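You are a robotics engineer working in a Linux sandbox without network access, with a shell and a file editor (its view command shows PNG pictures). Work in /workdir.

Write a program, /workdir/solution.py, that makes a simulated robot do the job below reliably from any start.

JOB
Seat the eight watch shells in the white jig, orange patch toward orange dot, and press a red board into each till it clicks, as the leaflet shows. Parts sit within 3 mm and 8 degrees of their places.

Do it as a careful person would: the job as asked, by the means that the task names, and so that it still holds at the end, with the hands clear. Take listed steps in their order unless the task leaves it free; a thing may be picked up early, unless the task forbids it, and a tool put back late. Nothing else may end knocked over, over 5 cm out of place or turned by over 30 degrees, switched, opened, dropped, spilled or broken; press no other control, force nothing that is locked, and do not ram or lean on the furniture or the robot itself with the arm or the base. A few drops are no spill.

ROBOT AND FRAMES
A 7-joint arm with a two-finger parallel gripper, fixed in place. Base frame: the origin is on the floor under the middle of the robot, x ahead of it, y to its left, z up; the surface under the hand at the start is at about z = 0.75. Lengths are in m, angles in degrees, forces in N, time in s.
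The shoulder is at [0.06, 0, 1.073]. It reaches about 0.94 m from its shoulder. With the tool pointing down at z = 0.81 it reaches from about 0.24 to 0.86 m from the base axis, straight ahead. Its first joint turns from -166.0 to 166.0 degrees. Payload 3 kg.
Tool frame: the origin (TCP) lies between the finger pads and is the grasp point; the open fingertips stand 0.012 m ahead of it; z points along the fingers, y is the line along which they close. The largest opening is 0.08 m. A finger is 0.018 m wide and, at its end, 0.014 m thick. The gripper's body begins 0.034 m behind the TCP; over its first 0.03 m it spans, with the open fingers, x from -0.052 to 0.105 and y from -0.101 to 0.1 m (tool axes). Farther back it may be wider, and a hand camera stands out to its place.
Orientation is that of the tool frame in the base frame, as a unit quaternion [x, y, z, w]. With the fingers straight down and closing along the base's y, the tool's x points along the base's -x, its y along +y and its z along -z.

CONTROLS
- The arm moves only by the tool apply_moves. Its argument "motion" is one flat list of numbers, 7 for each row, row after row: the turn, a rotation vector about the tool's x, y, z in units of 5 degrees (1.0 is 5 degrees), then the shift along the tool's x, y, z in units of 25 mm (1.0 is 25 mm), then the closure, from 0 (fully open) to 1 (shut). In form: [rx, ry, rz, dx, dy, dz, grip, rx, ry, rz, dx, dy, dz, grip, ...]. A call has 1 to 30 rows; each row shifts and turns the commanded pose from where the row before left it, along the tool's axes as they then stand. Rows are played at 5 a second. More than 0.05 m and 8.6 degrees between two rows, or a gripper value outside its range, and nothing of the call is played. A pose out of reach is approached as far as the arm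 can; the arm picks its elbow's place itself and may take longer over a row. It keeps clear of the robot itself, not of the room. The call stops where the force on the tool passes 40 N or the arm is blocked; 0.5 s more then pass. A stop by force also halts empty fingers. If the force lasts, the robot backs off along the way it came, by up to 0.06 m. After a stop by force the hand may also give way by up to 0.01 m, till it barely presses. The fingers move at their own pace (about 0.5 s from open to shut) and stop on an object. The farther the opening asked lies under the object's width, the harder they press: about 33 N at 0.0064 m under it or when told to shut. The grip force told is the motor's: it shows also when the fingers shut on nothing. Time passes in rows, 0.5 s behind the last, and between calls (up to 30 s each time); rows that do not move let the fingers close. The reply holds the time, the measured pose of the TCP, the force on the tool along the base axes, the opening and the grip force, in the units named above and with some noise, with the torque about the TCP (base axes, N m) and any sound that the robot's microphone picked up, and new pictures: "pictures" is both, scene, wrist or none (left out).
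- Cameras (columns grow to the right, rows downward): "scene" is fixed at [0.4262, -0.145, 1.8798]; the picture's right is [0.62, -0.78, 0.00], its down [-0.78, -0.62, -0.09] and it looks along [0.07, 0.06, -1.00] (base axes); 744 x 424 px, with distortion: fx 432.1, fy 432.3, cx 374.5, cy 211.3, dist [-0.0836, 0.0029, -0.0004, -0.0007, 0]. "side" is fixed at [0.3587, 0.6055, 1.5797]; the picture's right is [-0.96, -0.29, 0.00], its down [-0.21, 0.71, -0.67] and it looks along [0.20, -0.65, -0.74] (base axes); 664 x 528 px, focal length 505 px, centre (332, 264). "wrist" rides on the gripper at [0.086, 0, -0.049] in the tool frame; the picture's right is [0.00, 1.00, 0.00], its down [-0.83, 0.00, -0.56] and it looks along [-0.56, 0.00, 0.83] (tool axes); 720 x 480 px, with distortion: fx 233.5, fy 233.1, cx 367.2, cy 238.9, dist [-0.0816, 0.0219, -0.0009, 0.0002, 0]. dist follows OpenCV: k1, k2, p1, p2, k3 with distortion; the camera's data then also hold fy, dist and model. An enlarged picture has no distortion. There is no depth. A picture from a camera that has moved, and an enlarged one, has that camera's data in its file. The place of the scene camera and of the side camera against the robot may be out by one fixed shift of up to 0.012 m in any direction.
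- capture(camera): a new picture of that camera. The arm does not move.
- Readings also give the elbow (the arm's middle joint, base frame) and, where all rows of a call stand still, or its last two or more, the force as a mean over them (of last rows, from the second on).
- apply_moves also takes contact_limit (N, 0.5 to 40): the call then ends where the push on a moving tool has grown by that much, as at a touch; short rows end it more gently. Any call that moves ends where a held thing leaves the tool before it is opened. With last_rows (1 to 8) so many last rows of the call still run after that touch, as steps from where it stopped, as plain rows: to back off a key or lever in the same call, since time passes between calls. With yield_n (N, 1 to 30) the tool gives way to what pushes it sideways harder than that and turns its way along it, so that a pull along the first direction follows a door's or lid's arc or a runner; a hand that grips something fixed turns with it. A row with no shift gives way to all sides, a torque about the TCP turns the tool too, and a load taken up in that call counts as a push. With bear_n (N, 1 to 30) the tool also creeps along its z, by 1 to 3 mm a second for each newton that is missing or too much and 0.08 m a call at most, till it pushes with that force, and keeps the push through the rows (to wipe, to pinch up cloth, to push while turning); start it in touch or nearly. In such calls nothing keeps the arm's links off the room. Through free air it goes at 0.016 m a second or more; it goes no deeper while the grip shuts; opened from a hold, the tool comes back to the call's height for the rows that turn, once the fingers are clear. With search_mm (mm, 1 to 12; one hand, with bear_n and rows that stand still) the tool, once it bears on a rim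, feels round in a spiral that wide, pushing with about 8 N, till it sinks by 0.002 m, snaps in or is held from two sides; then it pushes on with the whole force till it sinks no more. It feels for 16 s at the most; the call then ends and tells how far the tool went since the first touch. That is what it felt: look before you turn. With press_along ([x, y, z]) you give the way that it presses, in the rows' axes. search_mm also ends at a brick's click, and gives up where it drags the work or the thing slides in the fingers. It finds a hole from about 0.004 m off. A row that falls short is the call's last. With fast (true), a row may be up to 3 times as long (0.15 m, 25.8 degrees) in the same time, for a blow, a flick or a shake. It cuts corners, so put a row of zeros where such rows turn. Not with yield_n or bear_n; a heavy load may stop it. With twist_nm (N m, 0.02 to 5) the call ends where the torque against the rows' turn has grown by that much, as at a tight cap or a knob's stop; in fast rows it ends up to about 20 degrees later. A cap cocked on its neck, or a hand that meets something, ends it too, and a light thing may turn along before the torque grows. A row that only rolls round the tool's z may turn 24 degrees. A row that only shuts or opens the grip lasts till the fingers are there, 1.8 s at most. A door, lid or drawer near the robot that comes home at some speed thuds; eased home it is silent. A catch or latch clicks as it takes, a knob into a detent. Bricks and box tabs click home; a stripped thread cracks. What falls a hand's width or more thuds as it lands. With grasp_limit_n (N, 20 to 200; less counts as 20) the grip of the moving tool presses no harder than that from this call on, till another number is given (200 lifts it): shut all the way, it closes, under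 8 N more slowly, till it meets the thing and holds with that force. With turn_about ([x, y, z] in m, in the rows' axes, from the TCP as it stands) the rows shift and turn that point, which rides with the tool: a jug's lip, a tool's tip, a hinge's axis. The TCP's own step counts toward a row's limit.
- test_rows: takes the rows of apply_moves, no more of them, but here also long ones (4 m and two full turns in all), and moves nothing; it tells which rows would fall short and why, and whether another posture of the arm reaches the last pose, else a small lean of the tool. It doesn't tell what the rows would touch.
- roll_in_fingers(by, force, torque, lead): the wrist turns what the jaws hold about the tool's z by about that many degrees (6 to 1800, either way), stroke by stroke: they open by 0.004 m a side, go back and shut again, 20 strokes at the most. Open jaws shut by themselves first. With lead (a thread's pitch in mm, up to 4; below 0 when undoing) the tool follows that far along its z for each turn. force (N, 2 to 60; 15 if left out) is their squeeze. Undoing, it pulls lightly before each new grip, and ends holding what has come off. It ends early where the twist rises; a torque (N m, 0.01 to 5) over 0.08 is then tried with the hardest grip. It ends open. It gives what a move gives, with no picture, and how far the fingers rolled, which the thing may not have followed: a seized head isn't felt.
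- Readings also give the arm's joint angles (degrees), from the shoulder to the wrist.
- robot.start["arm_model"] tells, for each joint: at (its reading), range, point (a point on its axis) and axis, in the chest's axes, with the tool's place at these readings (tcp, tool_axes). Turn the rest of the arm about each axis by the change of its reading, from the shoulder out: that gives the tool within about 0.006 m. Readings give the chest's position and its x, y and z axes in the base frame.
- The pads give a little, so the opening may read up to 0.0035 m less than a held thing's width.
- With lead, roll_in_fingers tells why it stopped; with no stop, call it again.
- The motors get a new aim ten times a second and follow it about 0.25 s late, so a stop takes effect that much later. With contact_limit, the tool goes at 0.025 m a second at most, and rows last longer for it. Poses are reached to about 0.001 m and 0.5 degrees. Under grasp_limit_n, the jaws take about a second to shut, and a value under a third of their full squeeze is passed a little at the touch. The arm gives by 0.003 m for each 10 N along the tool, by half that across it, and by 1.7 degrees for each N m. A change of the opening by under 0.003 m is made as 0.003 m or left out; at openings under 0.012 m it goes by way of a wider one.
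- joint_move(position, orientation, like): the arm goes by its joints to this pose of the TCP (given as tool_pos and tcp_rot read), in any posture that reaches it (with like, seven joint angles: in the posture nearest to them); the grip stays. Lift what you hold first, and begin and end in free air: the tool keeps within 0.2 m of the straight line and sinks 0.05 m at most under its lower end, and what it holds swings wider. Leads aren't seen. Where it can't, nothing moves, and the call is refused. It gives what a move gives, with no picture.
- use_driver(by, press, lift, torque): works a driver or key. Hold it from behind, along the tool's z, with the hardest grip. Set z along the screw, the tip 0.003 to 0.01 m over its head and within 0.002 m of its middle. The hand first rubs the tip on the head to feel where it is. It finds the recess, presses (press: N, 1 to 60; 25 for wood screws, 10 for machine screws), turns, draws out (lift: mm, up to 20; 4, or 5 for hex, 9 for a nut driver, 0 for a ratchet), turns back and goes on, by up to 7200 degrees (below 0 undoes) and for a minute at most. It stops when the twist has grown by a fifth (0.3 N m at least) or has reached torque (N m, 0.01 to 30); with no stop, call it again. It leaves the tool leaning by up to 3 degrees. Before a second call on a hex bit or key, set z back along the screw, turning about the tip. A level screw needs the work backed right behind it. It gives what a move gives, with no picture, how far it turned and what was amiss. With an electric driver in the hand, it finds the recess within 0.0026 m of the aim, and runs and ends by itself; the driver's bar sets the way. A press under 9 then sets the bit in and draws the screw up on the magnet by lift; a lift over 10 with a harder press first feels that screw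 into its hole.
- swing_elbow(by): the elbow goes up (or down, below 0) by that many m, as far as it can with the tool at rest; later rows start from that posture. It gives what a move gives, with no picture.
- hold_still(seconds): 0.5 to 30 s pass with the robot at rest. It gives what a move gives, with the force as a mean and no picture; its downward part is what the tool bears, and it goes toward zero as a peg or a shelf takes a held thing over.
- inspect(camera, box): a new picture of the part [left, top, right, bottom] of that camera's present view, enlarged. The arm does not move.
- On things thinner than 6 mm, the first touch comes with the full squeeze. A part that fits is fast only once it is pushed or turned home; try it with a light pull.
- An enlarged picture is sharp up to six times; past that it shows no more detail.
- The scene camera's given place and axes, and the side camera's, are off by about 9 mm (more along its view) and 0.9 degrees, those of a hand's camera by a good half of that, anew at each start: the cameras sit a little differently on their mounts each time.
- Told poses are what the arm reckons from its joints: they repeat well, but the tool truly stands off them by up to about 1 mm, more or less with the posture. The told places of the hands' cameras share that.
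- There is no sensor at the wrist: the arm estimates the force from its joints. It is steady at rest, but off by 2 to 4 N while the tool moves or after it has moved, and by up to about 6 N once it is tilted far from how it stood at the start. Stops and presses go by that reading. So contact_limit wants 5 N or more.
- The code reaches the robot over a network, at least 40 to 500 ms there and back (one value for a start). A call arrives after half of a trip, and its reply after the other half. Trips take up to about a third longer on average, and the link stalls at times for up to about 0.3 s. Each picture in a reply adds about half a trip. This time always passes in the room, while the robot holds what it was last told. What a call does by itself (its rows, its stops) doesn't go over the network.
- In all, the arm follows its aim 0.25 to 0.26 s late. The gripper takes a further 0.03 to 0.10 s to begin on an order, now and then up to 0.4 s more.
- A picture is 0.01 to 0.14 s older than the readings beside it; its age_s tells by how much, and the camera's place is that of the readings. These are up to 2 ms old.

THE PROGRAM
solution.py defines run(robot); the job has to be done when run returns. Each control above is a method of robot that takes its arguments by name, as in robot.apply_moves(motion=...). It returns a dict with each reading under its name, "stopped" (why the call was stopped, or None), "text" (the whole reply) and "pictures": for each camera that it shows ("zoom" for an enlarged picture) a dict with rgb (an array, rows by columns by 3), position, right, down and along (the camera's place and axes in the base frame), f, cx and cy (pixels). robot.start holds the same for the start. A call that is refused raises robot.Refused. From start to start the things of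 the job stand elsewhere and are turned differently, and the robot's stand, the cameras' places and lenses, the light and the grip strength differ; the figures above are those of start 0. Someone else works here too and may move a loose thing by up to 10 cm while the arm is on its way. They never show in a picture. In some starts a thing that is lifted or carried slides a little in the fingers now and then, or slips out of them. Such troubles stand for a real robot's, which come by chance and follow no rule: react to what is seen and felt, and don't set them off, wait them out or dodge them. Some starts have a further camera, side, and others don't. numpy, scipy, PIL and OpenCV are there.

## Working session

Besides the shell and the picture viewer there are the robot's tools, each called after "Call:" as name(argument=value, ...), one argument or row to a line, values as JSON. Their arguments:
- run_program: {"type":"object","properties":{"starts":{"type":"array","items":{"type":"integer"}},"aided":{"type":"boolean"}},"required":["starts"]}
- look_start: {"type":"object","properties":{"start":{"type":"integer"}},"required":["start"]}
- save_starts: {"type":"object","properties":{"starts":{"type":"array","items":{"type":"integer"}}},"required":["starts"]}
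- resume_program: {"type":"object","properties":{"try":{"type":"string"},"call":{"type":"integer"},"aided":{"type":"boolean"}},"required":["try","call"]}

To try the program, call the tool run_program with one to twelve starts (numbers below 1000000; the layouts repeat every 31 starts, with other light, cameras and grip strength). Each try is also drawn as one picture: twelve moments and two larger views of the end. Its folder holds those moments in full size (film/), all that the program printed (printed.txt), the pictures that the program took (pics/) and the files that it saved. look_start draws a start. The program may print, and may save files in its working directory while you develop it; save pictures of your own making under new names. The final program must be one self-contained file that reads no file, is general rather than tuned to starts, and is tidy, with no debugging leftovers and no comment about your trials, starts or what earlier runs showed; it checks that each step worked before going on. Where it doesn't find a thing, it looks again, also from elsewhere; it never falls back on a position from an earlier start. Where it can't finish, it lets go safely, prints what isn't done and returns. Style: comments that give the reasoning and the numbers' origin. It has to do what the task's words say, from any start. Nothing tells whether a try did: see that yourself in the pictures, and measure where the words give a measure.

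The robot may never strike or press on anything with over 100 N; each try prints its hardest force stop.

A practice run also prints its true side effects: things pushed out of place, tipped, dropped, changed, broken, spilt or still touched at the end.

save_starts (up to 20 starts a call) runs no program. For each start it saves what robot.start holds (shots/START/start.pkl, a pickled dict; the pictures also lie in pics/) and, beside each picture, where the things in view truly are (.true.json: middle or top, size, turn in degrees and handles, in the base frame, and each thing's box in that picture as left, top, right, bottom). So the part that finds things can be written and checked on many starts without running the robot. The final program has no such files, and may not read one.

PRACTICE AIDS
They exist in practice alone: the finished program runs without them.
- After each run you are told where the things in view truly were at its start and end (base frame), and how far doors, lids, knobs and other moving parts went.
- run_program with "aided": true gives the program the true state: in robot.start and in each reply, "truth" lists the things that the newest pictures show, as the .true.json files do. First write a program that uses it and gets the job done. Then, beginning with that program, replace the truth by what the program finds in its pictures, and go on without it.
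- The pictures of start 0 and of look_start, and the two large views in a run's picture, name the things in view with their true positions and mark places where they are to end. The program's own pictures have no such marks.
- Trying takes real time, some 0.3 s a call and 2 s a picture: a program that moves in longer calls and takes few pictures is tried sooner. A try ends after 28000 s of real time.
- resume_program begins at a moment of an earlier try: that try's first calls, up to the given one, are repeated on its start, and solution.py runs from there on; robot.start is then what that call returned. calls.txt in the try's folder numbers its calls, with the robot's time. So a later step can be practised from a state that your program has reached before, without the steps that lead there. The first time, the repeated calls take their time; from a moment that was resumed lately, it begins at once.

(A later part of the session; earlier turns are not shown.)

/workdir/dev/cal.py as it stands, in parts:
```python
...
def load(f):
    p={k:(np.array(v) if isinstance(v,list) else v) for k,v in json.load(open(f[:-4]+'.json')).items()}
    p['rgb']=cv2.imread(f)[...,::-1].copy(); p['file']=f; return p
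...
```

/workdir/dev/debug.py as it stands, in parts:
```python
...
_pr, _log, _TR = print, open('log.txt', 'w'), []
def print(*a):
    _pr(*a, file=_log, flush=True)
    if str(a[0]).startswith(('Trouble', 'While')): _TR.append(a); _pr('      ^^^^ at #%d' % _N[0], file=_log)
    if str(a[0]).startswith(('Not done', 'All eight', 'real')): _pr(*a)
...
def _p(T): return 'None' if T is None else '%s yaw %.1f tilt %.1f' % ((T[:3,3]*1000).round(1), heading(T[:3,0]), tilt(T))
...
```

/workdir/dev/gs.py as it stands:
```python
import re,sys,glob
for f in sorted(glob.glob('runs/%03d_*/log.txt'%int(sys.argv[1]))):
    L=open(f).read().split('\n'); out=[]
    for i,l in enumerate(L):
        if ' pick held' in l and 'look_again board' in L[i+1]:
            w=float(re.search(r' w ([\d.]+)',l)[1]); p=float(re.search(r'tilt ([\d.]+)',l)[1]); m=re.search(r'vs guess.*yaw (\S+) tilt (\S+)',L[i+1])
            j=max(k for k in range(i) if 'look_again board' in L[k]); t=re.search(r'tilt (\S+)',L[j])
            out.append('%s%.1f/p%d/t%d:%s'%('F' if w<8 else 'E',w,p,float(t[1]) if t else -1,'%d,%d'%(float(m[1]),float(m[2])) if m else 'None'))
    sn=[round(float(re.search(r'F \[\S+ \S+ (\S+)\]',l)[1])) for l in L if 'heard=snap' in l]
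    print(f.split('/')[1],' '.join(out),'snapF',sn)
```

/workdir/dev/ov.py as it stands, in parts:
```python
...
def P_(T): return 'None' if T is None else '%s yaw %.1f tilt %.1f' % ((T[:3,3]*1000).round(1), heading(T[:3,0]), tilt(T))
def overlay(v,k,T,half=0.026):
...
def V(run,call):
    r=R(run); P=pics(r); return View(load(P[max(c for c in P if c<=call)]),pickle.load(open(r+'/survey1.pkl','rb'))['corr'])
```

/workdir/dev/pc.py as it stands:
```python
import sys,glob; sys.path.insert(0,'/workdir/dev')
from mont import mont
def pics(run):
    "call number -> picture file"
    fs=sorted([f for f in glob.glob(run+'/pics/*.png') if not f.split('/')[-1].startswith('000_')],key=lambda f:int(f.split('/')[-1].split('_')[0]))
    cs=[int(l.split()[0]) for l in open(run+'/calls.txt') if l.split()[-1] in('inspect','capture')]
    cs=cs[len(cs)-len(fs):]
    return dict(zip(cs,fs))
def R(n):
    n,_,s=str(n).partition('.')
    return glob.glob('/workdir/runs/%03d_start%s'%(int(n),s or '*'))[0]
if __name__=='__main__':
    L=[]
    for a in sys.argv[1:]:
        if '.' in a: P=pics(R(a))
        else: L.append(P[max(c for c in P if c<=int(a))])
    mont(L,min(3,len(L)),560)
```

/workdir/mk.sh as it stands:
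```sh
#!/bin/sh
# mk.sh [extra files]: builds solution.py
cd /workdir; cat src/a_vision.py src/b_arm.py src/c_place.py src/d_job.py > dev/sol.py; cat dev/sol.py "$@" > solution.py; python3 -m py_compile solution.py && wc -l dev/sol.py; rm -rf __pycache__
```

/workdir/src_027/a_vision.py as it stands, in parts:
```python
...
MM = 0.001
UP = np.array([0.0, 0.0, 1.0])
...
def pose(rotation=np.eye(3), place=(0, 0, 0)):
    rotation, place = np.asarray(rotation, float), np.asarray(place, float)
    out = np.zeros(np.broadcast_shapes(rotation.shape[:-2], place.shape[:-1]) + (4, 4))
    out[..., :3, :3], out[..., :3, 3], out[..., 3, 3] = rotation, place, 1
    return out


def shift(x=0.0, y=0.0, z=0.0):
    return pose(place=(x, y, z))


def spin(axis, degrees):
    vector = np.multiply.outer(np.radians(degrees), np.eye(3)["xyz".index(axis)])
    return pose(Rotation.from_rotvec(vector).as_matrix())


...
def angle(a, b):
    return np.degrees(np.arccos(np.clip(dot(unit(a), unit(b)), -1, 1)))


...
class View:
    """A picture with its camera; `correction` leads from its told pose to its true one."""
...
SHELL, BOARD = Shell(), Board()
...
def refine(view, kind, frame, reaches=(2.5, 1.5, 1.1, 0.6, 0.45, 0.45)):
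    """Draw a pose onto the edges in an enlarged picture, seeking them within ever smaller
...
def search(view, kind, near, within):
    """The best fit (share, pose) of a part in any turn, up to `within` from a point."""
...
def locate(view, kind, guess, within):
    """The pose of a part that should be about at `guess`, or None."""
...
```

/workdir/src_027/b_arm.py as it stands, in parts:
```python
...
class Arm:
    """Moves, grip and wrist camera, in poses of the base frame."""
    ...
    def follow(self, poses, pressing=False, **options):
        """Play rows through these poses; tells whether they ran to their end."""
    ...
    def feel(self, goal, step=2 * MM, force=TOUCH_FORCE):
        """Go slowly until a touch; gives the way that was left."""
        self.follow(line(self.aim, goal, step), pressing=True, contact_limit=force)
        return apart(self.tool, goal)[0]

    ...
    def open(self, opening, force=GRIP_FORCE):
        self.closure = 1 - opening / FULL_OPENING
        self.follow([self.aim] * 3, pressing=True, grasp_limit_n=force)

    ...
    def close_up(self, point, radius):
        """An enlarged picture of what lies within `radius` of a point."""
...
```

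View /tmp/m.png

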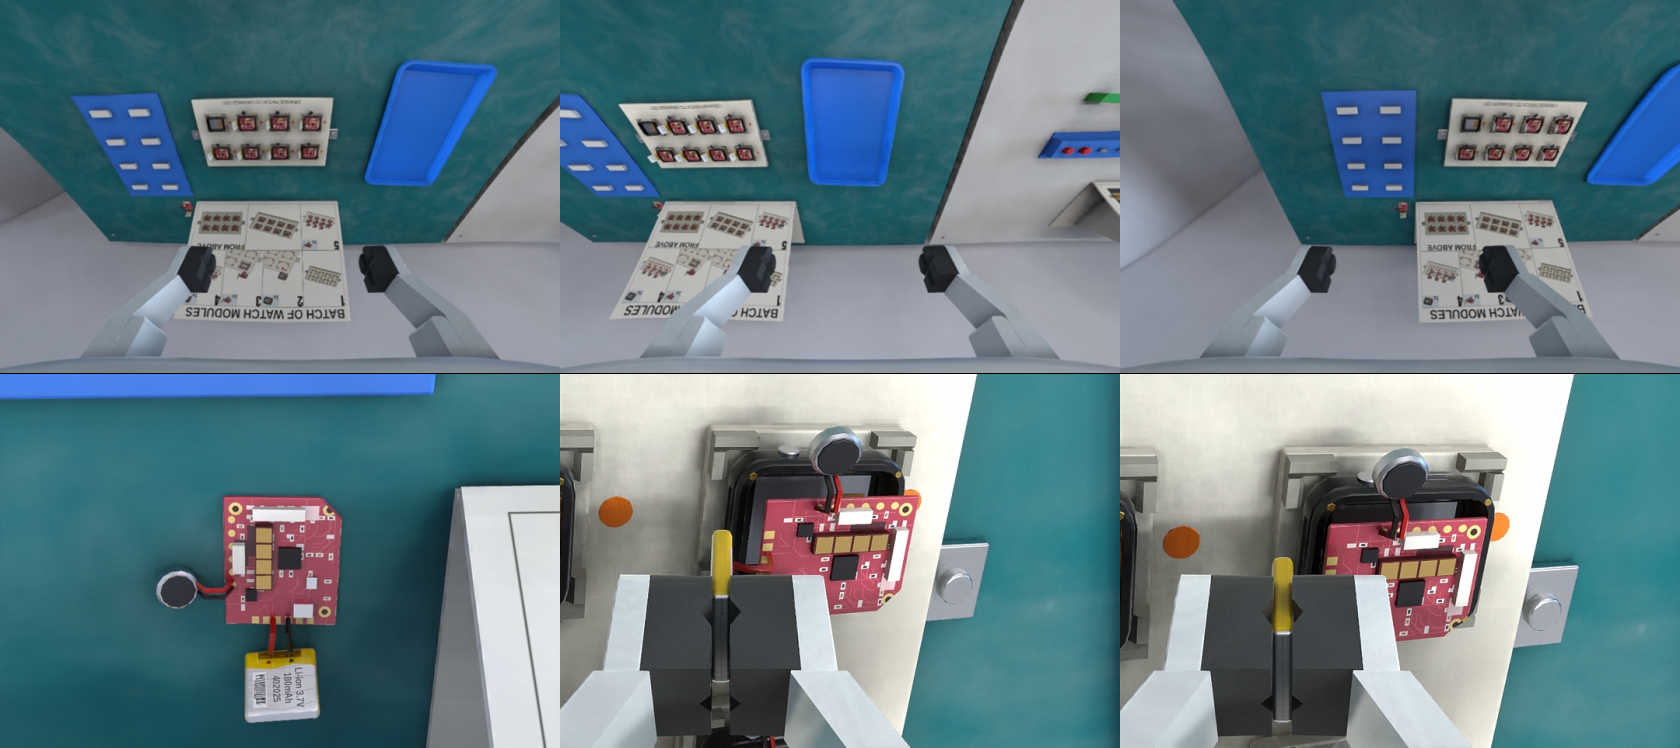

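View /workdir/runs/027_start15/film/11_1090s.png

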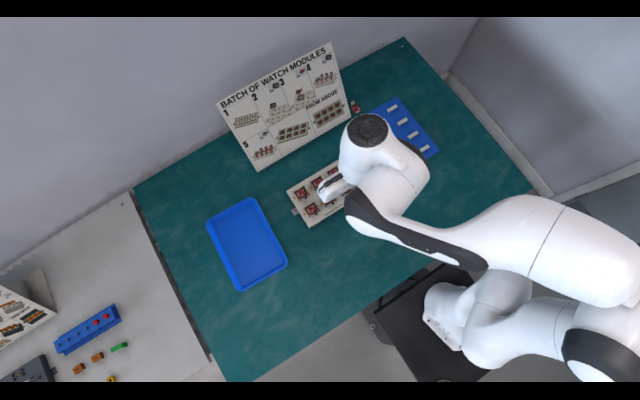

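```bash
cd /workdir && for s in 2 8 13 39; do echo == $s; grep -B5 "Trouble: the board doesn't go in" runs/027_start$s/log.txt | grep -v "^Trouble\|look_again shell" | sed 's/the force on the tool changed.*got//; s/ look_again//' | cut -c1-150; done; python3 dev/gs.py 27 | cut -c1-330
```

```text
== 2
 635.9 #391    find_seat vs nest [ 0.3 -0.2  5.3] yaw -0.1 tilt 0.0[13.0, 37.8, -11.6, 99.4, 29.7, 48.1, -23.1]
 637.7 #393    board: [695.   88.  784.8] yaw -90.1 tilt 0.1 share 0.62 | vs guess [-0.1 -0.1  0. ] yaw 0.3 tilt 0.3
 641.9 #395    feel left [-0.1  0.7 -0.4] F [0.4, 1.1, 1.8] 
 641.9 #396    board: None share 0.50 | vs guess 
--
 832.2 #508    find_seat vs nest [-0.5  0.1  5.3] yaw -0.4 tilt 0.0[1.4, 39.0, -12.7, 96.9, 28.4, 51.9, -33.7]
 834.0 #510    board: [695.3 -51.  783.6] yaw -90.6 tilt 0.8 share 0.62 | vs guess [ 0.2  0.  -0.2] yaw 0.0 tilt 0.7
 838.2 #512    feel left [0.4 0.2 0. ] F [1.1, -0.1, 1.2] 
 838.2 #513    board: None share 0.55 | vs guess 
--
1038.2 #611    find_seat vs nest [-0.5  0.2  5.4] yaw -0.3 tilt 0.0[-12.2, 38.2, 3.1, 97.3, 15.5, 49.6, -26.2]
1040.0 #613    board: [694.8 -50.6 784.3] yaw -90.5 tilt 0.5 share 0.61 | vs guess [ 0.1 -0.3 -0.1] yaw -0.1 tilt 0.3
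1044.2 #615    feel left [ 0.2 -0.1 -0.3] F [0.1, -0.2, 0.7] 
1044.2 #616    board: None share 0.55 | vs guess 
--
1124.2 #658    find_seat vs nest [-0.4  0.1  5.3] yaw -0.4 tilt 0.0[-18.4, 38.4, 10.2, 98.0, 9.9, 48.3, -23.1]
1126.0 #660    board: [695.1 -50.7 783.9] yaw -90.4 tilt 0.7 share 0.61 | vs guess [-0.  0.  0.] yaw -0.1 tilt 0.5
1130.4 #662    feel left [-0.4  0.2 -0.3] F [0.5, 0.3, 0.9] 
1130.4 #663    board: None share 0.53 | vs guess 
--
1364.0 #807    find_seat vs nest [-0.2 -0.1  5.5] yaw -0.0 tilt 0.0[7.5, 27.7, -11.0, 116.2, 28.6, 42.2, -30.3]
1365.8 #809    board: [625.5  18.3 785.1] yaw -90.1 tilt 1.0 share 0.62 | vs guess [-0.   0.1 -0.4] yaw 0.0 tilt 0.8
1370.1 #811    feel left [-0.   0.3  0.1] F [1.2, -0.8, 0.0] 
1370.1 #812    board: None share 0.54 | vs guess 
== 8
1101.5 #687    board: [625.3  17.7 773.1] yaw -89.7 tilt 0.2 share 0.64 | vs guess [ 0.1 -0.5  0.4] yaw 0.2 tilt 0.2
1103.1 #689    board: [625.6  18.8 783.6] yaw -89.8 tilt 0.3 share 0.68 | vs guess [-0.1  0.8 -0.4] yaw -0.1 tilt 0.2
1107.2 #691    follow stopped=stopped in row 8:  heard=None F [-1.3, 1.0, 1.0] at [0.6258, -0.0088, 0.7884] j [-22.2, 33.5, 18.6, 120.0, 7.9, 32.0, -1
1107.2 #691    feel left [-0.2 -0.2  3.7] F [-1.3, 1.0, 1.0] stopped in row 8: 
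1107.2 #692    board: [624.6  18.1 775.4] yaw -89.6 tilt 0.1 share 0.68 | vs guess [-0.1 -0.5  0.3] yaw 0.2 tilt 0.4
== 13
 942.9 #583    find_seat vs nest [-0.7 -0.1  5.1] yaw 0.3 tilt 0.0[-8.6, 24.6, 9.7, 125.0, 30.6, 23.3, -32.2]
 944.6 #585    board: [623.8  47.9 784.3] yaw -90.1 tilt 0.3 share 0.58 | vs guess [ 0.2  0.6 -0.4] yaw -0.2 tilt 0.5
 948.7 #587    feel left [-0.   0.5  1. ] F [0.2, -0.5, 2.0] 
 948.7 #588    board: None share 0.54 | vs guess 
== 39
 335.3 #189    pick held [28.2  0.2 22.7] yaw 96.0 tilt 14.0 w 2.9 joints [-21.8, 46.6, 4.9, 89.5, 14.5, 46.7, -18.7]
 335.3 #190    board: [ 736.9 -154.1  782.5] yaw -105.8 tilt 0.5 share 0.69 | vs guess [-0.4 -0.1  0.5] yaw 0.2 tilt 0.5
 340.1 #192    find_seat vs nest [-0.4 -0.6  5.3] yaw 0.1 tilt 0.0[-1.6, 38.6, 11.7, 99.1, 10.6, 43.2, -6.0]
 341.8 #194    board: None share 0.29 | vs guess 
--
 726.1 #441    feel left [0.2 0.3 1.4] F [-0.6, 0.5, 2.2] 
 726.1 #442    board: [693.1  88.7 774.4] yaw -89.2 tilt 5.5 share 0.58 | vs guess [ 0.5 -3.1  1.3] yaw 1.1 tilt 5.4
 727.6 #444    board: [695.6  89.1 784.5] yaw -90.3 tilt 0.4 share 0.64 | vs guess [ 0.   0.3 -0.2] yaw 0.1 tilt 0.4
 731.9 #446    feel left [-0.1  0.2 -0.2] F [0.1, 1.2, 1.1] 
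 731.9 #447    board: None share 0.54 | vs guess 
027_start0 F2.8/p18/t5:0,0 F2.8/p14/t0:0,0 F2.8/p27/t0:0,1 F2.8/p27/t15:0,1 F2.8/p14/t0:0,1 F2.8/p14/t0:0,0 F2.8/p15/t0:-1,4 F2.8/p15/t34:0,1 F2.8/p27/t15:2,7 F2.8/p27/t28:3,16 snapF [17, 18, 19, 17, 18, 18, 15, 16]
027_start1 F2.7/p14/t0:0,1 F2.7/p27/t0:0,1 F2.7/p14/t7:0,0 F2.7/p15/t28:0,0 F2.7/p22/t0:0,1 F2.7/p27/t24:0,1 F2.7/p32/t11:0,0 F2.7/p14/t0:0,0 F2.7/p18/t0:1,5 snapF [20, 21, 25, 20, 16, 21, 23, 16]
027_start12 F2.9/p14/t0:0,0 F2.9/p15/t0:0,0 F2.9/p18/t0:0,0 F2.9/p14/t0:0,0 F2.7/p22/t0:0,1 F2.9/p15/t0:0,0 F2.9/p27/t10:0,2 F2.9/p14/t0:0,0 F2.7/p43/t10:0,0 F2.9/p14/t0:0,0 snapF [20, 18, 19, 19, 20, 13]
027_start13 F2.8/p14/t14:0,0 F2.8/p14/t0:0,0 F2.8/p14/t0:0,0 F2.4/p18/t0:0,0 F2.8/p15/t0:0,0 F2.8/p14/t3:0,0 F2.8/p22/t13:None F2.8/p14/t0:0,0 F2.8/p27/t0:0,0 F2.8/p43/t0:0,0 F2.4/p18/t0:0,0 F2.8/p14/t0:0,0 snapF [19, 14, 21, 16, 19, 16, 15, 23]
027_start14 F3.0/p18/t5:0,0 F3.0/p14/t26:-72,39 F3.0/p14/t0:0,0 F3.0/p14/t0:0,0 F3.0/p14/t0:0,0 F3.0/p15/t0:0,0 F3.0/p15/t0:0,0 F3.0/p15/t18:0,1 F3.0/p14/t22:0,0 F3.0/p22/t26:1,6 snapF [17, 14, 15, 17, 19, 20, 17, 17]
027_start15 F2.9/p14/t0:0,0 F2.9/p14/t0:0,0 F2.9/p14/t0:0,0 F2.9/p18/t0:0,0 F2.9/p15/t0:0,0 F2.9/p14/t0:0,0 F2.9/p18/t0:0,1 snapF [16, 16, 16, 24, 19, 21, 23]
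027_start2 F2.5/p27/t1:0,0 F2.8/p14/t0:0,0 F2.8/p15/t13:None F2.8/p14/t0:0,0 F2.8/p14/t8:0,0 F2.8/p14/t0:0,0 F2.8/p14/t0:0,0 F2.8/p14/t0:0,0 F2.8/p14/t0:0,0 F2.8/p14/t0:0,0 F2.8/p22/t0:0,0 F2.8/p27/t0:0,0 F2.8/p14/t0:0,0 F2.8/p14/t0:0,0 F2.8/p15/t10:None F2.8/p14/t0:0,0 snapF [18, 19, 21, 18, 19, 22, 21, 21]
027_start3 F2.6/p14/t4:-1,6 F2.9/p15/t0:0,0 F2.9/p14/t0:0,0 F2.9/p14/t13:0,0 F2.9/p14/t0:0,0 F2.9/p15/t5:0,0 F2.9/p27/t0:0,1 F2.9/p18/t0:0,0 F2.9/p32/t0:0,0 F2.9/p14/t0:0,0 F2.9/p18/t0:0,2 snapF [20, 18, 18, 15, 16, 19, 21, 16]
027_start33 F2.7/p18/t0:0,0 F2.7/p14/t0:0,0 F2.5/p15/t13:-1,6 F2.7/p14/t8:0,1 F2.7/p14/t0:0,0 F2.7/p22/t0:0,1 F2.7/p27/t0:0,0 F2.7/p14/t0:0,0 F2.7/p15/t10:0,0 snapF [16, 22, 21, 19, 19, 17, 22, 18]
027_start36 F2.7/p27/t32:0,1 F2.7/p14/t24:0,0 F2.7/p14/t12:0,0 F2.7/p14/t0:0,0 F2.7/p14/t0:0,0 F2.7/p27/t16:0,0 F2.7/p18/t0:0,0 F2.7/p15/t8:0,0 F2.7/p14/t0:0,0 F2.7/p18/t14:0,0 F2.7/p22/t8:3,12 F2.7/p14/t0:0,0 snapF [18, 20, 14, 19, 18, 15, 15, 15]
027_start39 F2.9/p15/t5:-1,7 F2.6/p14/t1:0,0 F2.9/p14/t0:0,0 F2.9/p14/t0:0,1 F2.9/p14/t0:0,0 F2.9/p14/t0:0,0 F2.9/p14/t0:0,0 F2.9/p14/t0:0,0 F2.9/p14/t0:0,0 F2.9/p27/t0:0,1 F2.9/p14/t3:0,1 F2.9/p14/t0:0,0 F2.9/p22/t0:0,0 snapF [17, 18, 19, 20, 20, 22, 15, 16]
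027_start8 F2.7/p14/t1:0,0 F2.7/p14/t5:0,0 F2.9/p14/t0:0,0 F2.9/p14/t0:0,0 F2.9/p14/t0:0,0 F2.9/p14/t0:0,1 F2.9/p14/t0:0,0 F2.9/p14/t0:0,0 F2.9/p27/t0:0,0 F2.9/p14/t3:0,0 F2.9/p14/t0:0,0 F2.9/p14/t0:0,0 F2.9/p15/t0:0,1 snapF [15, 18, 19, 19, 17, 17, 18, 19]
```

```bash
cd /workdir && python3 dev/pc.py 27.2 393 396 513 27.13 588 27.39 194 447; sed -n '330,420p' src/a_vision.py; cat dev/ov.py
```

```text
            slope = np.column_stack([across, -dot(across, flat)]) * view.focal[0] / local[:, 2:]
            slope = slope @ to_camera[:3, :3]
            jacobian = np.hstack([np.cross(points, slope), slope])
            weighted = jacobian.T * clear / (1 + (miss / (2.5 * step)) ** 2) ** 2
            damping = np.diag(np.repeat([20.0, 1 / MM], 3) * per_mm) ** 2 * 0.02 * reach ** 2
            frame = frame @ nudge(np.linalg.solve(weighted @ jacobian + damping, weighted @ miss))
        met = clear & (abs(miss) < max(0.12 * per_mm, 0.8))
        share = met.sum() / max(inside.sum(), 0.65 * len(points))
    return share, frame


def best_fit(fits):
    return max(fits, key=lambda fit: fit[0])


# Turns to try in a search: every 12 degrees about the vertical, level and tilted all round.
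SEARCH_TURNS = np.concatenate(
    [spin("z", way) @ spin("y", lean) @ spin("z", np.arange(0, 360, 12) - way)
     for lean, ways in ((0, 1), (16, 6), (32, 10)) for way in np.arange(ways) * 360 / ways])


def search(view, kind, near, within):
    """The best fit (share, pose) of a part in any turn, up to `within` from a point."""
    place, tint, radius = kind.mark
    shrink = min(1.0, 1 / (view.scale(near) * 0.6 * MM))  # Down to 0.6 mm a pixel.
    per_metre = view.scale(near) * shrink
    small = cv2.resize(view.rgb, None, fx=shrink, fy=shrink, interpolation=cv2.INTER_AREA)
    glow = np.clip(small @ np.float32(tint) / (small.mean(axis=2) + 20) - 0.12, 0, 0.25)
    glow = cv2.GaussianBlur(glow, (0, 0), radius * per_metre, borderType=cv2.BORDER_CONSTANT)
    rows, columns = np.indices(glow.shape)
    middle = view.project(near) * shrink
    glow[np.hypot(columns - middle[0], rows - middle[1]) > (within + 0.01) * per_metre] = 0
    small = cv2.GaussianBlur(small, (0, 0), 0.7 * MM * per_metre)
    points, normals, tints = (a[::2] for a in kind.seen_edges(UP, rough=True))
    offsets = lattice(np.arange(-6, 6.1, 1.5), np.arange(-6, 6.1, 1.5), [0])[:, :2] * per_metre
    fits = [(0.0, None)]
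    for peak in peaks(glow, 0.025 * per_metre, max(0.01, 0.4 * glow.max()), 3):
        anchor = view.on_plane([(peak + 0.5) / shrink], near[2] + place[2])[0]
        frames = shift(*anchor) @ SEARCH_TURNS @ shift(*-place)
        inner, outer = (view.project(carry(frames, points + side * MM * normals)) * shrink - 0.5
                        for side in (-1, 1))
        scores = np.array([
            np.tanh(np.einsum("fpc,pc->fp", sample(small, inner + offset)
                              - sample(small, outer + offset), tints) / 30).mean(axis=1)
            for offset in offsets])
        tried = []
        for index in np.argsort(-scores.max(axis=0)):
            if any(apart(frames[index], other)[1] < 25 for other in tried):
                continue
            tried.append(frames[index])
            move = view.pose[:3, :2] @ offsets[np.argmax(scores[:, index])] / per_metre
            fits.append(refine(view, kind, shift(*move) @ frames[index]))
            if len(tried) == 10 or fits[-1][0] > GOOD_FIT:
                break
        if best_fit(fits)[0] > FAIR_FIT:
            break
    frame = best_fit(fits)[1]
    if frame is not None:
        # A flat thing looks nearly the same with its normal mirrored in the line of sight.
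        sight = unit(view.pose[:3, 3] - frame[:3, 3]) @ frame[:3, :3]
        mirror = unit(np.cross(UP, sight)) * 2 * np.radians(angle(UP, sight))
        fits += [refine(view, kind, frame @ nudge([*turn, 0, 0, 0])) for turn in (0 * UP, mirror)]
        fits.append(refine(view, kind, best_fit(fits)[1]))  # The distance settles slowest.
    return best_fit(fits)


def locate(view, kind, guess, within):
    """The pose of a part that should be about at `guess`, or None."""
    fits = [refine(view, kind, guess), refine(view, kind, guess, (0.9, 0.7, 0.6, 0.45, 0.45))]
    if best_fit(fits)[0] < GOOD_FIT:
        fits.append(search(view, kind, guess[:3, 3], within))
    share, frame = best_fit(fits)
    return frame if share > FAIR_FIT and apart(frame, guess)[0] < within else None

import sys,glob,pickle,inspect,time; sys.path.insert(0,'/workdir/dev')
import sol as A
from sol import *
from cal import load; from mont import mont; from pc import pics,R
np.set_printoptions(suppress=True,linewidth=200)
src=inspect.getsource(A.refine).replace("    return share, frame","    return share, frame, dict(points=points,found=found,across=across,clear=clear,miss=miss,per_mm=per_mm,eye=eye,normals=normals)").replace("def refine","def refine2")
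exec(src,A.__dict__)
def P_(T): return 'None' if T is None else '%s yaw %.1f tilt %.1f' % ((T[:3,3]*1000).round(1), heading(T[:3,0]), tilt(T))
def overlay(v,k,T,half=0.026):
    s,T,d=A.refine2(v,k,T,(0.45,)); c=v.project(T[:3,3]+[0,0,.004]); h=half*v.scale(T[:3,3]); z=300/h
    M=np.array([[z,0,300-z*c[0]],[0,z,250-z*c[1]]]); im=cv2.warpAffine(v.rgb[...,::-1].astype(np.uint8),M,(600,500),flags=cv2.INTER_CUBIC)
    for u,f,cl,m in zip(v.project(carry(T,d['points'])),d['found'],d['clear'],d['miss']):
        ok=cl and abs(m)<max(.12*d['per_mm'],.8); u=tuple(np.round(M@[*u,1]).astype(int)); f=tuple(np.round(M@[*f,1]).astype(int))
        cv2.circle(im,u,2,(0,255,0) if ok else (0,255,255) if cl else (255,0,255),-1)
        if cl: cv2.line(im,u,f,(255,255,0),1)
    cv2.putText(im,'%.2f'%s,(5,20),0,.7,(255,255,255),2)
    return im
def V(run,call):
    r=R(run); P=pics(r); return View(load(P[max(c for c in P if c<=call)]),pickle.load(open(r+'/survey1.pkl','rb'))['corr'])
```

View /tmp/m.png

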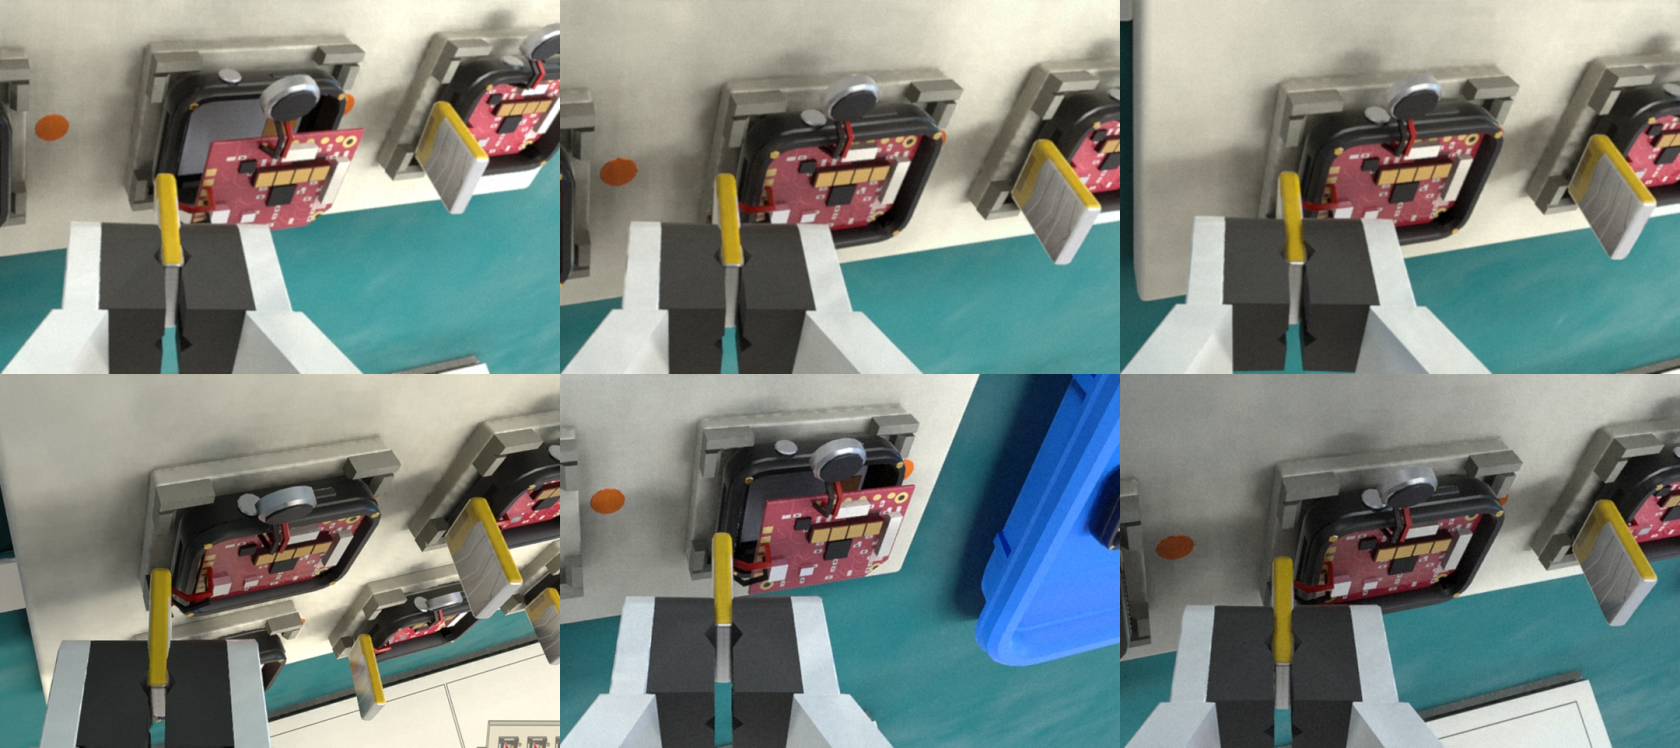

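```bash
cd /workdir && cat dev/po.py | head -20; cat > /tmp/a.py <<'E'
import sys; sys.path.insert(0,'/workdir/dev')
from ov import *
def G(x,y,z,yaw=-90): return shift(x*MM,y*MM,z*MM)@spin('z',yaw)
ims=[]
for run,c,g in (('27.2',393,G(695,88,784.8)),('27.2',396,G(695,88,771.5)),('27.13',588,G(623.8,48,772)),('27.39',194,G(695,158,784))):
    v=V(run,c); s,T=refine(v,BOARD,g); s2,T2=search(v,BOARD,g[:3,3],0.015); print(s,P_(T),s2,P_(T2), 'elev',90-angle(v.pose[:3,3]-g[:3,3],UP))
    ims.append(overlay(v,BOARD,T if s>s2 else T2))
cv2.imwrite('/tmp/m.png',np.vstack([np.hstack(ims[:2]),np.hstack(ims[2:])]))
E
python3 /tmp/a.py;  grep -E "#(19[0-9]|20[0-6]) " runs/027_start39/log.txt | cut -c1-170
```

```text
import sys,re,glob,ast; sys.path.insert(0,'/workdir/dev')
from sol import *
np.set_printoptions(suppress=True,linewidth=200,precision=1)
def rd(f):
    out=[]
    for l in open(f):
        b=re.findall(r'\[[^\]]*\]',l)
        if len(b)>=4:
            p,q,F,j=[ast.literal_eval(x) for x in b[:4]]
            out.append((int(l.split()[0]),pose(Rotation.from_quat(q).as_matrix(),p),np.array(j),np.array(F)))
    return out
if __name__=='__main__':
    for n,T,j,F in rd('runs/016_start12/readings.txt')[-7:]+rd('runs/015_start12/readings.txt')[20:24]:
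        print(n,j,np.array(posture(T))*[1000,1,1,1],'j7+45',round(j[6]+45), strain(T))
    A=[(T,j) for f in glob.glob('runs/01[1-6]_*/readings.txt') for n,T,j,F in rd(f)]
    T=np.array([a for a,b in A]); J=np.array([b for a,b in A]); P=np.array(posture(T)).T
    m=abs(J[:,2])<20
    for name,e in (('bend',P[:,2]-J[:,5]),('twist',wrapped(P[:,3]-J[:,6]-45)),('roll',P[:,1]-abs(J[:,4]))):
        print(name,np.percentile(e[m],[0,1,10,50,90,99,100]))
    print(np.percentile(J,[0,1,50,99,100],axis=0))
0.4797979797979798 [694.9  87.9 784.9] yaw -90.1 tilt 0.1 0.494949494949495 [695.1  88.1 784.7] yaw -90.2 tilt 0.2 elev 36.49905707273224
0.3383838383838384 [698.1  90.7 768.7] yaw -90.2 tilt 2.2 0.36363636363636365 [698.7  91.2 768.2] yaw -90.2 tilt 2.5 elev 36.543342518821895
0.5252525252525253 [623.4  48.5 772.1] yaw -90.1 tilt 0.2 0.35353535353535354 [627.4  49.7 770.8] yaw -88.3 tilt 2.3 elev 24.061798638503575
0.25252525252525254 [699.5 160.6 780. ] yaw -90.4 tilt 1.4 0.7373737373737373 [695.5 160.1 780.7] yaw -90.4 tilt 1.2 elev 34.745615727135586
 335.3 #190    look_again board: [ 736.9 -154.1  782.5] yaw -105.8 tilt 0.5 share 0.69 | vs guess [-0.4 -0.1  0.5] yaw 0.2 tilt 0.5
 340.1 #192    look_again shell: [695.2 158.8 766.7] yaw -89.9 tilt 0.4 share 1.00 | vs guess [-0.1  0.3 -0. ] yaw -0.1 tilt 0.5
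 340.1 #192    find_seat vs nest [-0.4 -0.6  5.3] yaw 0.1 tilt 0.0[-1.6, 38.6, 11.7, 99.1, 10.6, 43.2, -6.0]
 341.8 #194    look_again board: None share 0.29 | vs guess 
 343.7 #196    look_again board: [694.7 160.  810.8] yaw -90.2 tilt 1.0 share 0.70 | vs guess [-1.   0.2 -4.2] yaw -0.2 tilt 1.2
 343.7 #196 set_aside > ASIDE
 349.7 #198    look_again board: [520.3  53.  779.8] yaw -0.2 tilt 0.4 share 0.70 | vs guess [ 0.   0.2 -0.3] yaw -0.3 tilt 0.4
 354.4 #200    feel left [ 0.3 -0.2 -0.5] F [1.2, 1.0, 1.4] 
 358.9 #204    look_again board: [520.6  53.3 750.2] yaw 0.2 tilt 0.2 share 0.85 | vs guess [-0.3  0.3  0.1] yaw -0.0 tilt 0.1
 358.9 #204    set_aside [520.6  53.3 750.2] yaw 0.2 tilt 0.2
 358.9 #204 fill > ======== board 0
```

View /tmp/m.png

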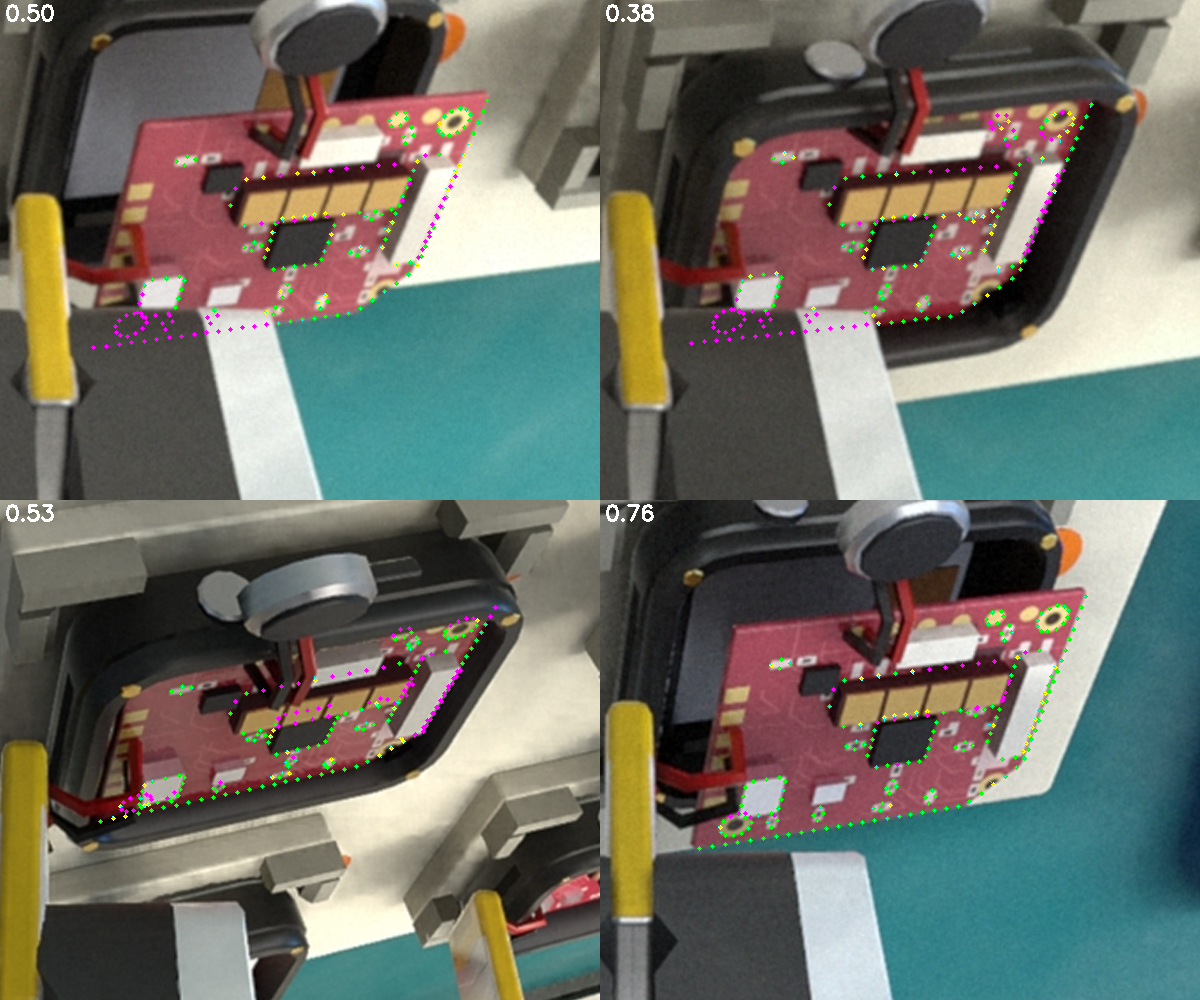

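```bash
cd /workdir && sed -n '480,484p' runs/027_start33/calls.txt; cat > dev/t8.py <<'E'
def _run(robot):
    arm = Arm.__new__(Arm); arm.robot, arm.reading = robot, robot.start; arm.aim = arm.tool; arm.closure = 1; arm.clicked = False
    a = arm.tool
    arm.feel(shift(0.0002, 0.0003, -0.0066) @ a, MM, force=7)
    _pr(arm.reading['text'][:600])
    r = robot.inspect(camera='wrist', box=[270, 130, 570, 330])
    _pr([t for t in r.get('truth', []) if abs(t['middle'][1] - 0.155) < 0.02 and t['middle'][0] < 0.65])
E
./mk.sh dev/debug.py dev/t8.py
```

```text
480 760.9 s apply_moves
481 761.0 s inspect
482 762.7 s apply_moves
483 764.6 s apply_moves
484 764.8 s inspect
1460 dev/sol.py
```

Call:
resume_program(
  try="027_start33",
  call=482,
  aided=true,
)

```text
start 33: the program crashed; ended at 765 s after 2 calls; force stops 1, the hardest at 40 N; side effects: kit board is still touched; picture: runs/028_start33/film.png
truly, at the start (base frame, m): bare watch shell middle [0.492, 0.37, 0.759], turned -68.0 degrees; bare watch shell middle [0.511, 0.299, 0.759], turned -75.0 degrees; bare watch shell middle [0.546, 0.384, 0.759], turned 94.0 degrees; bare watch shell middle [0.566, 0.313, 0.759], turned -77.0 degrees; bare watch shell middle [0.601, 0.399, 0.759], turned -86.0 degrees; bare watch shell middle [0.62, 0.328, 0.759], turned 109.0 degrees; bare watch shell middle [0.655, 0.413, 0.759], turned -77.0 degrees; bare watch shell middle [0.674, 0.342, 0.759], turned -65.0 degrees; red watch board middle [0.807, -0.421, 0.761], turned 76.0 degrees; red watch board middle [0.529, -0.073, 0.761], turned -155.0 degrees; red watch board middle [0.643, -0.136, 0.762], turned -37.0 degrees; red watch board middle [0.728, -0.165, 0.763], turned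 -32.0 degrees; red watch board middle [0.558, 0.033, 0.767], turned 30.0 degrees; red watch board middle [0.52, -0.235, 0.761], turned 53.0 degrees; red watch board middle [0.697, -0.328, 0.765], turned -21.0 degrees; red watch board middle [0.676, -0.008, 0.773], turned 157.0 degrees
truly, at the end (base frame, m): bare watch shell middle [0.625, 0.088, 0.771], turned -90.0 degrees; bare watch shell middle [0.694, -0.052, 0.771], turned -90.0 degrees; bare watch shell middle [0.625, 0.158, 0.771], turned -90.0 degrees; bare watch shell middle [0.695, 0.159, 0.771], turned -90.0 degrees; bare watch shell middle [0.625, 0.018, 0.771], turned -90.0 degrees; bare watch shell middle [0.694, 0.018, 0.771], turned -90.0 degrees; bare watch shell middle [0.625, -0.052, 0.771], turned -90.0 degrees; bare watch shell middle [0.695, 0.088, 0.771], turned -90.0 degrees; red watch board middle [0.807, -0.421, 0.761], turned 76.0 degrees; red watch board middle [0.618, 0.149, 0.789], turned -90.0 degrees; red watch board middle [0.687, 0.011, 0.781], turned -90.0 degrees; red watch board middle [0.728, -0.165, 0.763], turned -32.0 degrees; red watch board middle [0.687, 0.081, 0.781], turned -90.0 degrees; red watch board middle [0.687, -0.059, 0.781], turned -90.0 degrees; red watch board middle [0.697, -0.328, 0.765], turned -21.0 degrees; red watch board middle [0.688, 0.151, 0.781], turned -91.0 degrees
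time_s: 764.6
tool_pos: [0.6245, 0.1293, 0.7985]
tcp_rot: [-0.07, 0.977, 0.121, -0.159]
ft_force: [1.3, 0.4, -0.3]
moment: [0.01, 0.07, -0.12]
gripper_width: 0.0029
gripper_force: 21.1
joint angles: [2.6, 37.6, 7.0, 105.4, 13.3, 55.3, -8.7]
elbow: [0.3171, 0.022, 1.2728]
joints allow a turn about the tool's z of: [140.0, -240.0]
chest position: [0.0001, -0.0, 1.073]
chest axes: [[1.0, 0.0, 0.0], [0.0, 1.0, 0.0], [0.0, 0.0, 1.0]]
stops so far: 1, the hardest at 40 N
stopped in row 7: the force on the tool passed its limit at 40 N (the readings are from after the stop); the commanded pose is now
Traceback (most recent call last):
  File "solution.py", line 1530, in run
    _run(_R(robot)); print('real', round(_time.time() - t), 'cpu', round(_time.process_time() - c), 'troubles', len(_TR))
    ~~~~^^^^^^^^^^^
  File "solution.py", line 1537, in _run
    _pr([t for t in r.get('truth', []) if abs(t['middle'][1] - 0.155) < 0.02 and t['middle'][0] < 0.65])
                                              ~^^^^^^^^^^
KeyError: 'middle'
```

```bash
cd /workdir && python3 - <<'E'
import pickle,numpy as np
c=pickle.load(open('runs/027_start33/survey1.pkl','rb'))['corr']
open('dev/t8.py','w').write('''
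def _run(robot):
    arm = Arm.__new__(Arm); arm.robot, arm.reading = robot, robot.start; arm.aim = arm.tool; arm.closure = 1; arm.clicked = False
    arm.first_picture = robot.capture(camera="wrist")["pictures"]["wrist"]; arm.mount = inv(arm.tool) @ View(arm.first_picture).told
    arm.correction = np.array(%s)
    a = arm.tool; g = shift(0.624, 0.159, 0.7786) @ spin('z', -90)
    for i in range(1, 15):
        b = arm.tool
        arm.follow([shift(0.0002, 0.0003, -0.0005 * i) @ a], pressing=True)
        f = locate(arm.close_up(g[:3, 3], 0.03), BOARD, arm.tool @ inv(b) @ g, 0.012); g = g if f is None else f
        _pr(i, arm.reading['time_s'], arm.reading['tool_pos'], arm.reading['ft_force'], _p(f), (arm.reading['stopped'] or '')[:70])
'''%c.tolist())
E
./mk.sh dev/debug.py dev/t8.py
```

```text
1460 dev/sol.py
```

Call:
resume_program(
  try="027_start33",
  call=482,
  aided=true,
)

```text
start 33: the program ran to its end; ended at 777 s after 29 calls; force stops 0; side effects: kit board is still touched; picture: runs/029_start33/film.png
truly, at the start (base frame, m): bare watch shell middle [0.492, 0.37, 0.759], turned -68.0 degrees; bare watch shell middle [0.511, 0.299, 0.759], turned -75.0 degrees; bare watch shell middle [0.546, 0.384, 0.759], turned 94.0 degrees; bare watch shell middle [0.566, 0.313, 0.759], turned -77.0 degrees; bare watch shell middle [0.601, 0.399, 0.759], turned -86.0 degrees; bare watch shell middle [0.62, 0.328, 0.759], turned 109.0 degrees; bare watch shell middle [0.655, 0.413, 0.759], turned -77.0 degrees; bare watch shell middle [0.674, 0.342, 0.759], turned -65.0 degrees; red watch board middle [0.807, -0.421, 0.761], turned 76.0 degrees; red watch board middle [0.529, -0.073, 0.761], turned -155.0 degrees; red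 watch board middle [0.643, -0.136, 0.762], turned -37.0 degrees; red watch board middle [0.728, -0.165, 0.763], turned -32.0 degrees; red watch board middle [0.558, 0.033, 0.767], turned 30.0 degrees; red watch board middle [0.52, -0.235, 0.761], turned 53.0 degrees; red watch board middle [0.697, -0.328, 0.765], turned -21.0 degrees; red watch board middle [0.676, -0.008, 0.773], turned 157.0 degrees
truly, at the end (base frame, m): bare watch shell middle [0.625, 0.088, 0.771], turned -90.0 degrees; bare watch shell middle [0.694, -0.052, 0.771], turned -90.0 degrees; bare watch shell middle [0.624, 0.158, 0.771], turned -90.0 degrees; bare watch shell middle [0.695, 0.159, 0.771], turned -90.0 degrees; bare watch shell middle [0.625, 0.018, 0.771], turned -90.0 degrees; bare watch shell middle [0.694, 0.018, 0.771], turned -90.0 degrees; bare watch shell middle [0.625, -0.052, 0.771], turned -90.0 degrees; bare watch shell middle [0.695, 0.088, 0.771], turned -90.0 degrees; red watch board middle [0.807, -0.421, 0.761], turned 76.0 degrees; red watch board middle [0.616, 0.151, 0.782], turned -90.0 degrees; red watch board middle [0.687, 0.011, 0.781], turned -90.0 degrees; red watch board middle [0.728, -0.165, 0.763], turned -32.0 degrees; red watch board middle [0.687, 0.081, 0.781], turned -90.0 degrees; red watch board middle [0.687, -0.059, 0.781], turned -90.0 degrees; red watch board middle [0.697, -0.328, 0.765], turned -21.0 degrees; red watch board middle [0.688, 0.151, 0.781], turned -91.0 degrees
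1 763.7 [0.625, 0.129, 0.803] [0.4, -0.4, 1.1] [623.7 158.5 778.4] yaw -90.5 tilt 0.4 
2 764.7 [0.6247, 0.129, 0.802] [0.7, -0.3, 1.2] [623.9 158.6 777.2] yaw -90.4 tilt 0.4 
3 765.7 [0.6247, 0.129, 0.8021] [0.7, -0.3, 1.2] [623.9 158.6 777.4] yaw -90.4 tilt 0.4 
4 766.7 [0.6249, 0.1288, 0.8009] [0.6, -0.2, 1.6] [623.7 158.4 776.2] yaw -90.4 tilt 0.4 
5 767.7 [0.6249, 0.1288, 0.8011] [0.6, -0.2, 1.6] [623.8 158.4 776.4] yaw -90.4 tilt 0.5 
6 768.8 [0.6249, 0.129, 0.7998] [0.4, -0.3, 1.8] [623.8 158.4 775.3] yaw -90.4 tilt 0.3 
7 769.8 [0.6249, 0.1289, 0.8] [0.4, -0.3, 1.7] [623.8 158.4 775.4] yaw -90.4 tilt 0.3 
8 770.8 [0.6251, 0.1294, 0.7989] [0.6, -0.2, 1.9] [623.7 158.4 774.3] yaw -90.4 tilt 0.4 
9 771.8 [0.6251, 0.1294, 0.7991] [0.6, -0.2, 1.9] [623.7 158.4 774.3] yaw -90.4 tilt 0.4 
10 772.8 [0.6246, 0.13, 0.7981] [0.7, -0.6, 1.8] [623.7 159.5 773.2] yaw -90.4 tilt 0.4 
11 773.8 [0.6246, 0.13, 0.7982] [0.6, -0.5, 1.8] [623.6 159.3 773.5] yaw -90.3 tilt 0.3 
12 774.8 [0.6246, 0.1301, 0.7968] [0.4, -0.2, 1.9] [623.5 159.5 772.1] yaw -90.4 tilt 0.3 
13 775.8 [0.6246, 0.1301, 0.7969] [0.5, -0.2, 1.9] [623.6 159.7 771.9] yaw -90.4 tilt 0.4 
14 776.8 [0.6247, 0.1301, 0.7965] [-0.1, -0.4, 3.3] [623.7 159.7 771.8] yaw -90.4 tilt 0.4 
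real 19 cpu 1 troubles 0
```

```bash
cd /workdir && n=$(grep -n "passed its limit" runs/011_start9/log.txt | head -1 | cut -d: -f1); sed -n "$((n-5)),$((n+5))p" runs/011_start9/log.txt | sed 's/(the readings.*one//' | cut -c1-200; ls runs/011_start9; grep -h "passed its limit" runs/0{08,09,10,11,27}_*/log.txt | grep follow | sed 's/(the readings.*one//' | cut -c1-200
```

```text
 781.2 #419    pick held [27.8  0.  21.6] yaw 0.0 tilt 12.0 w 16.1 joints [35.5, 22.1, -41.7, 149.8, 84.0, 11.5, 109.9]
 781.2 #420    look_again board: [ 472.9 -151.1  783.4] yaw 164.0 tilt 2.3 share 0.85 | vs guess [0.1 0.6 0.9] yaw -1.0 tilt 1.9
 788.8 #423    look_again shell: [576.4 187.5 766.1] yaw -89.8 tilt 0.3 share 0.97 | vs guess [ 0.1 -0.   0.2] yaw -0.0 tilt 0.1
 788.8 #423    find_seat vs nest [0.  0.8 5.3] yaw 0.0 tilt 0.0[43.3, 23.3, -28.9, 128.6, 39.4, 35.9, 72.6]
 791.2 #425    look_again board: [576.2 186.6 784.3] yaw -89.6 tilt 0.2 share 0.86 | vs guess [ 0.1 -0.1  0. ] yaw 0.1 tilt 0.3
 795.8 #427    follow stopped=stopped in row 7: the force on the tool passed its limit at 92 N  F [0.2, -0.5, -0.2] at [0.5778, 0.1592, 0.7944] j [41.2, 30.4, -23.7, 125.5, 45.4, 32.4, 69.4]
 795.8 #427    feel left [ 0.9 -0.8  2.1] F [0.2, -0.5, -0.2] stopped in row 7: the force on the tool passed its limit at 92 N 
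 795.8 #428    look_again board: None share 0.31 | vs guess 
Trouble: the board doesn't go in as it is held.
      ^^^^ at #428
 798.3 #430    look_again board: [579.4 191.3 812.3] yaw -96.3 tilt 18.0 share 0.78 | vs guess [-5.1  2.7  8.9] yaw -6.6 tilt 18.1
calls.txt
film
film.png
log.txt
map1.png
map2.png
pics
printed.txt
solution.py
survey1.pkl
survey2.pkl
 795.8 #427    follow stopped=stopped in row 7: the force on the tool passed its limit at 92 N  F [0.2, -0.5, -0.2] at [0.5778, 0.1592, 0.7944] j [41.2, 30.4, -23.7, 125.5, 45.4, 32.4, 69.4]
 764.6 #483    follow stopped=stopped in row 7: the force on the tool passed its limit at 40 N  F [1.3, 0.4, -0.3] at [0.6246, 0.1292, 0.7984] j [2.6, 37.6, 7.0, 105.4, 13.3, 55.3, -8.7]grep: runs/008_*/log.txt: No such file or directory
grep: runs/009_*/log.txt: No such file or directory
grep: runs/010_*/log.txt: No such file or directory
```

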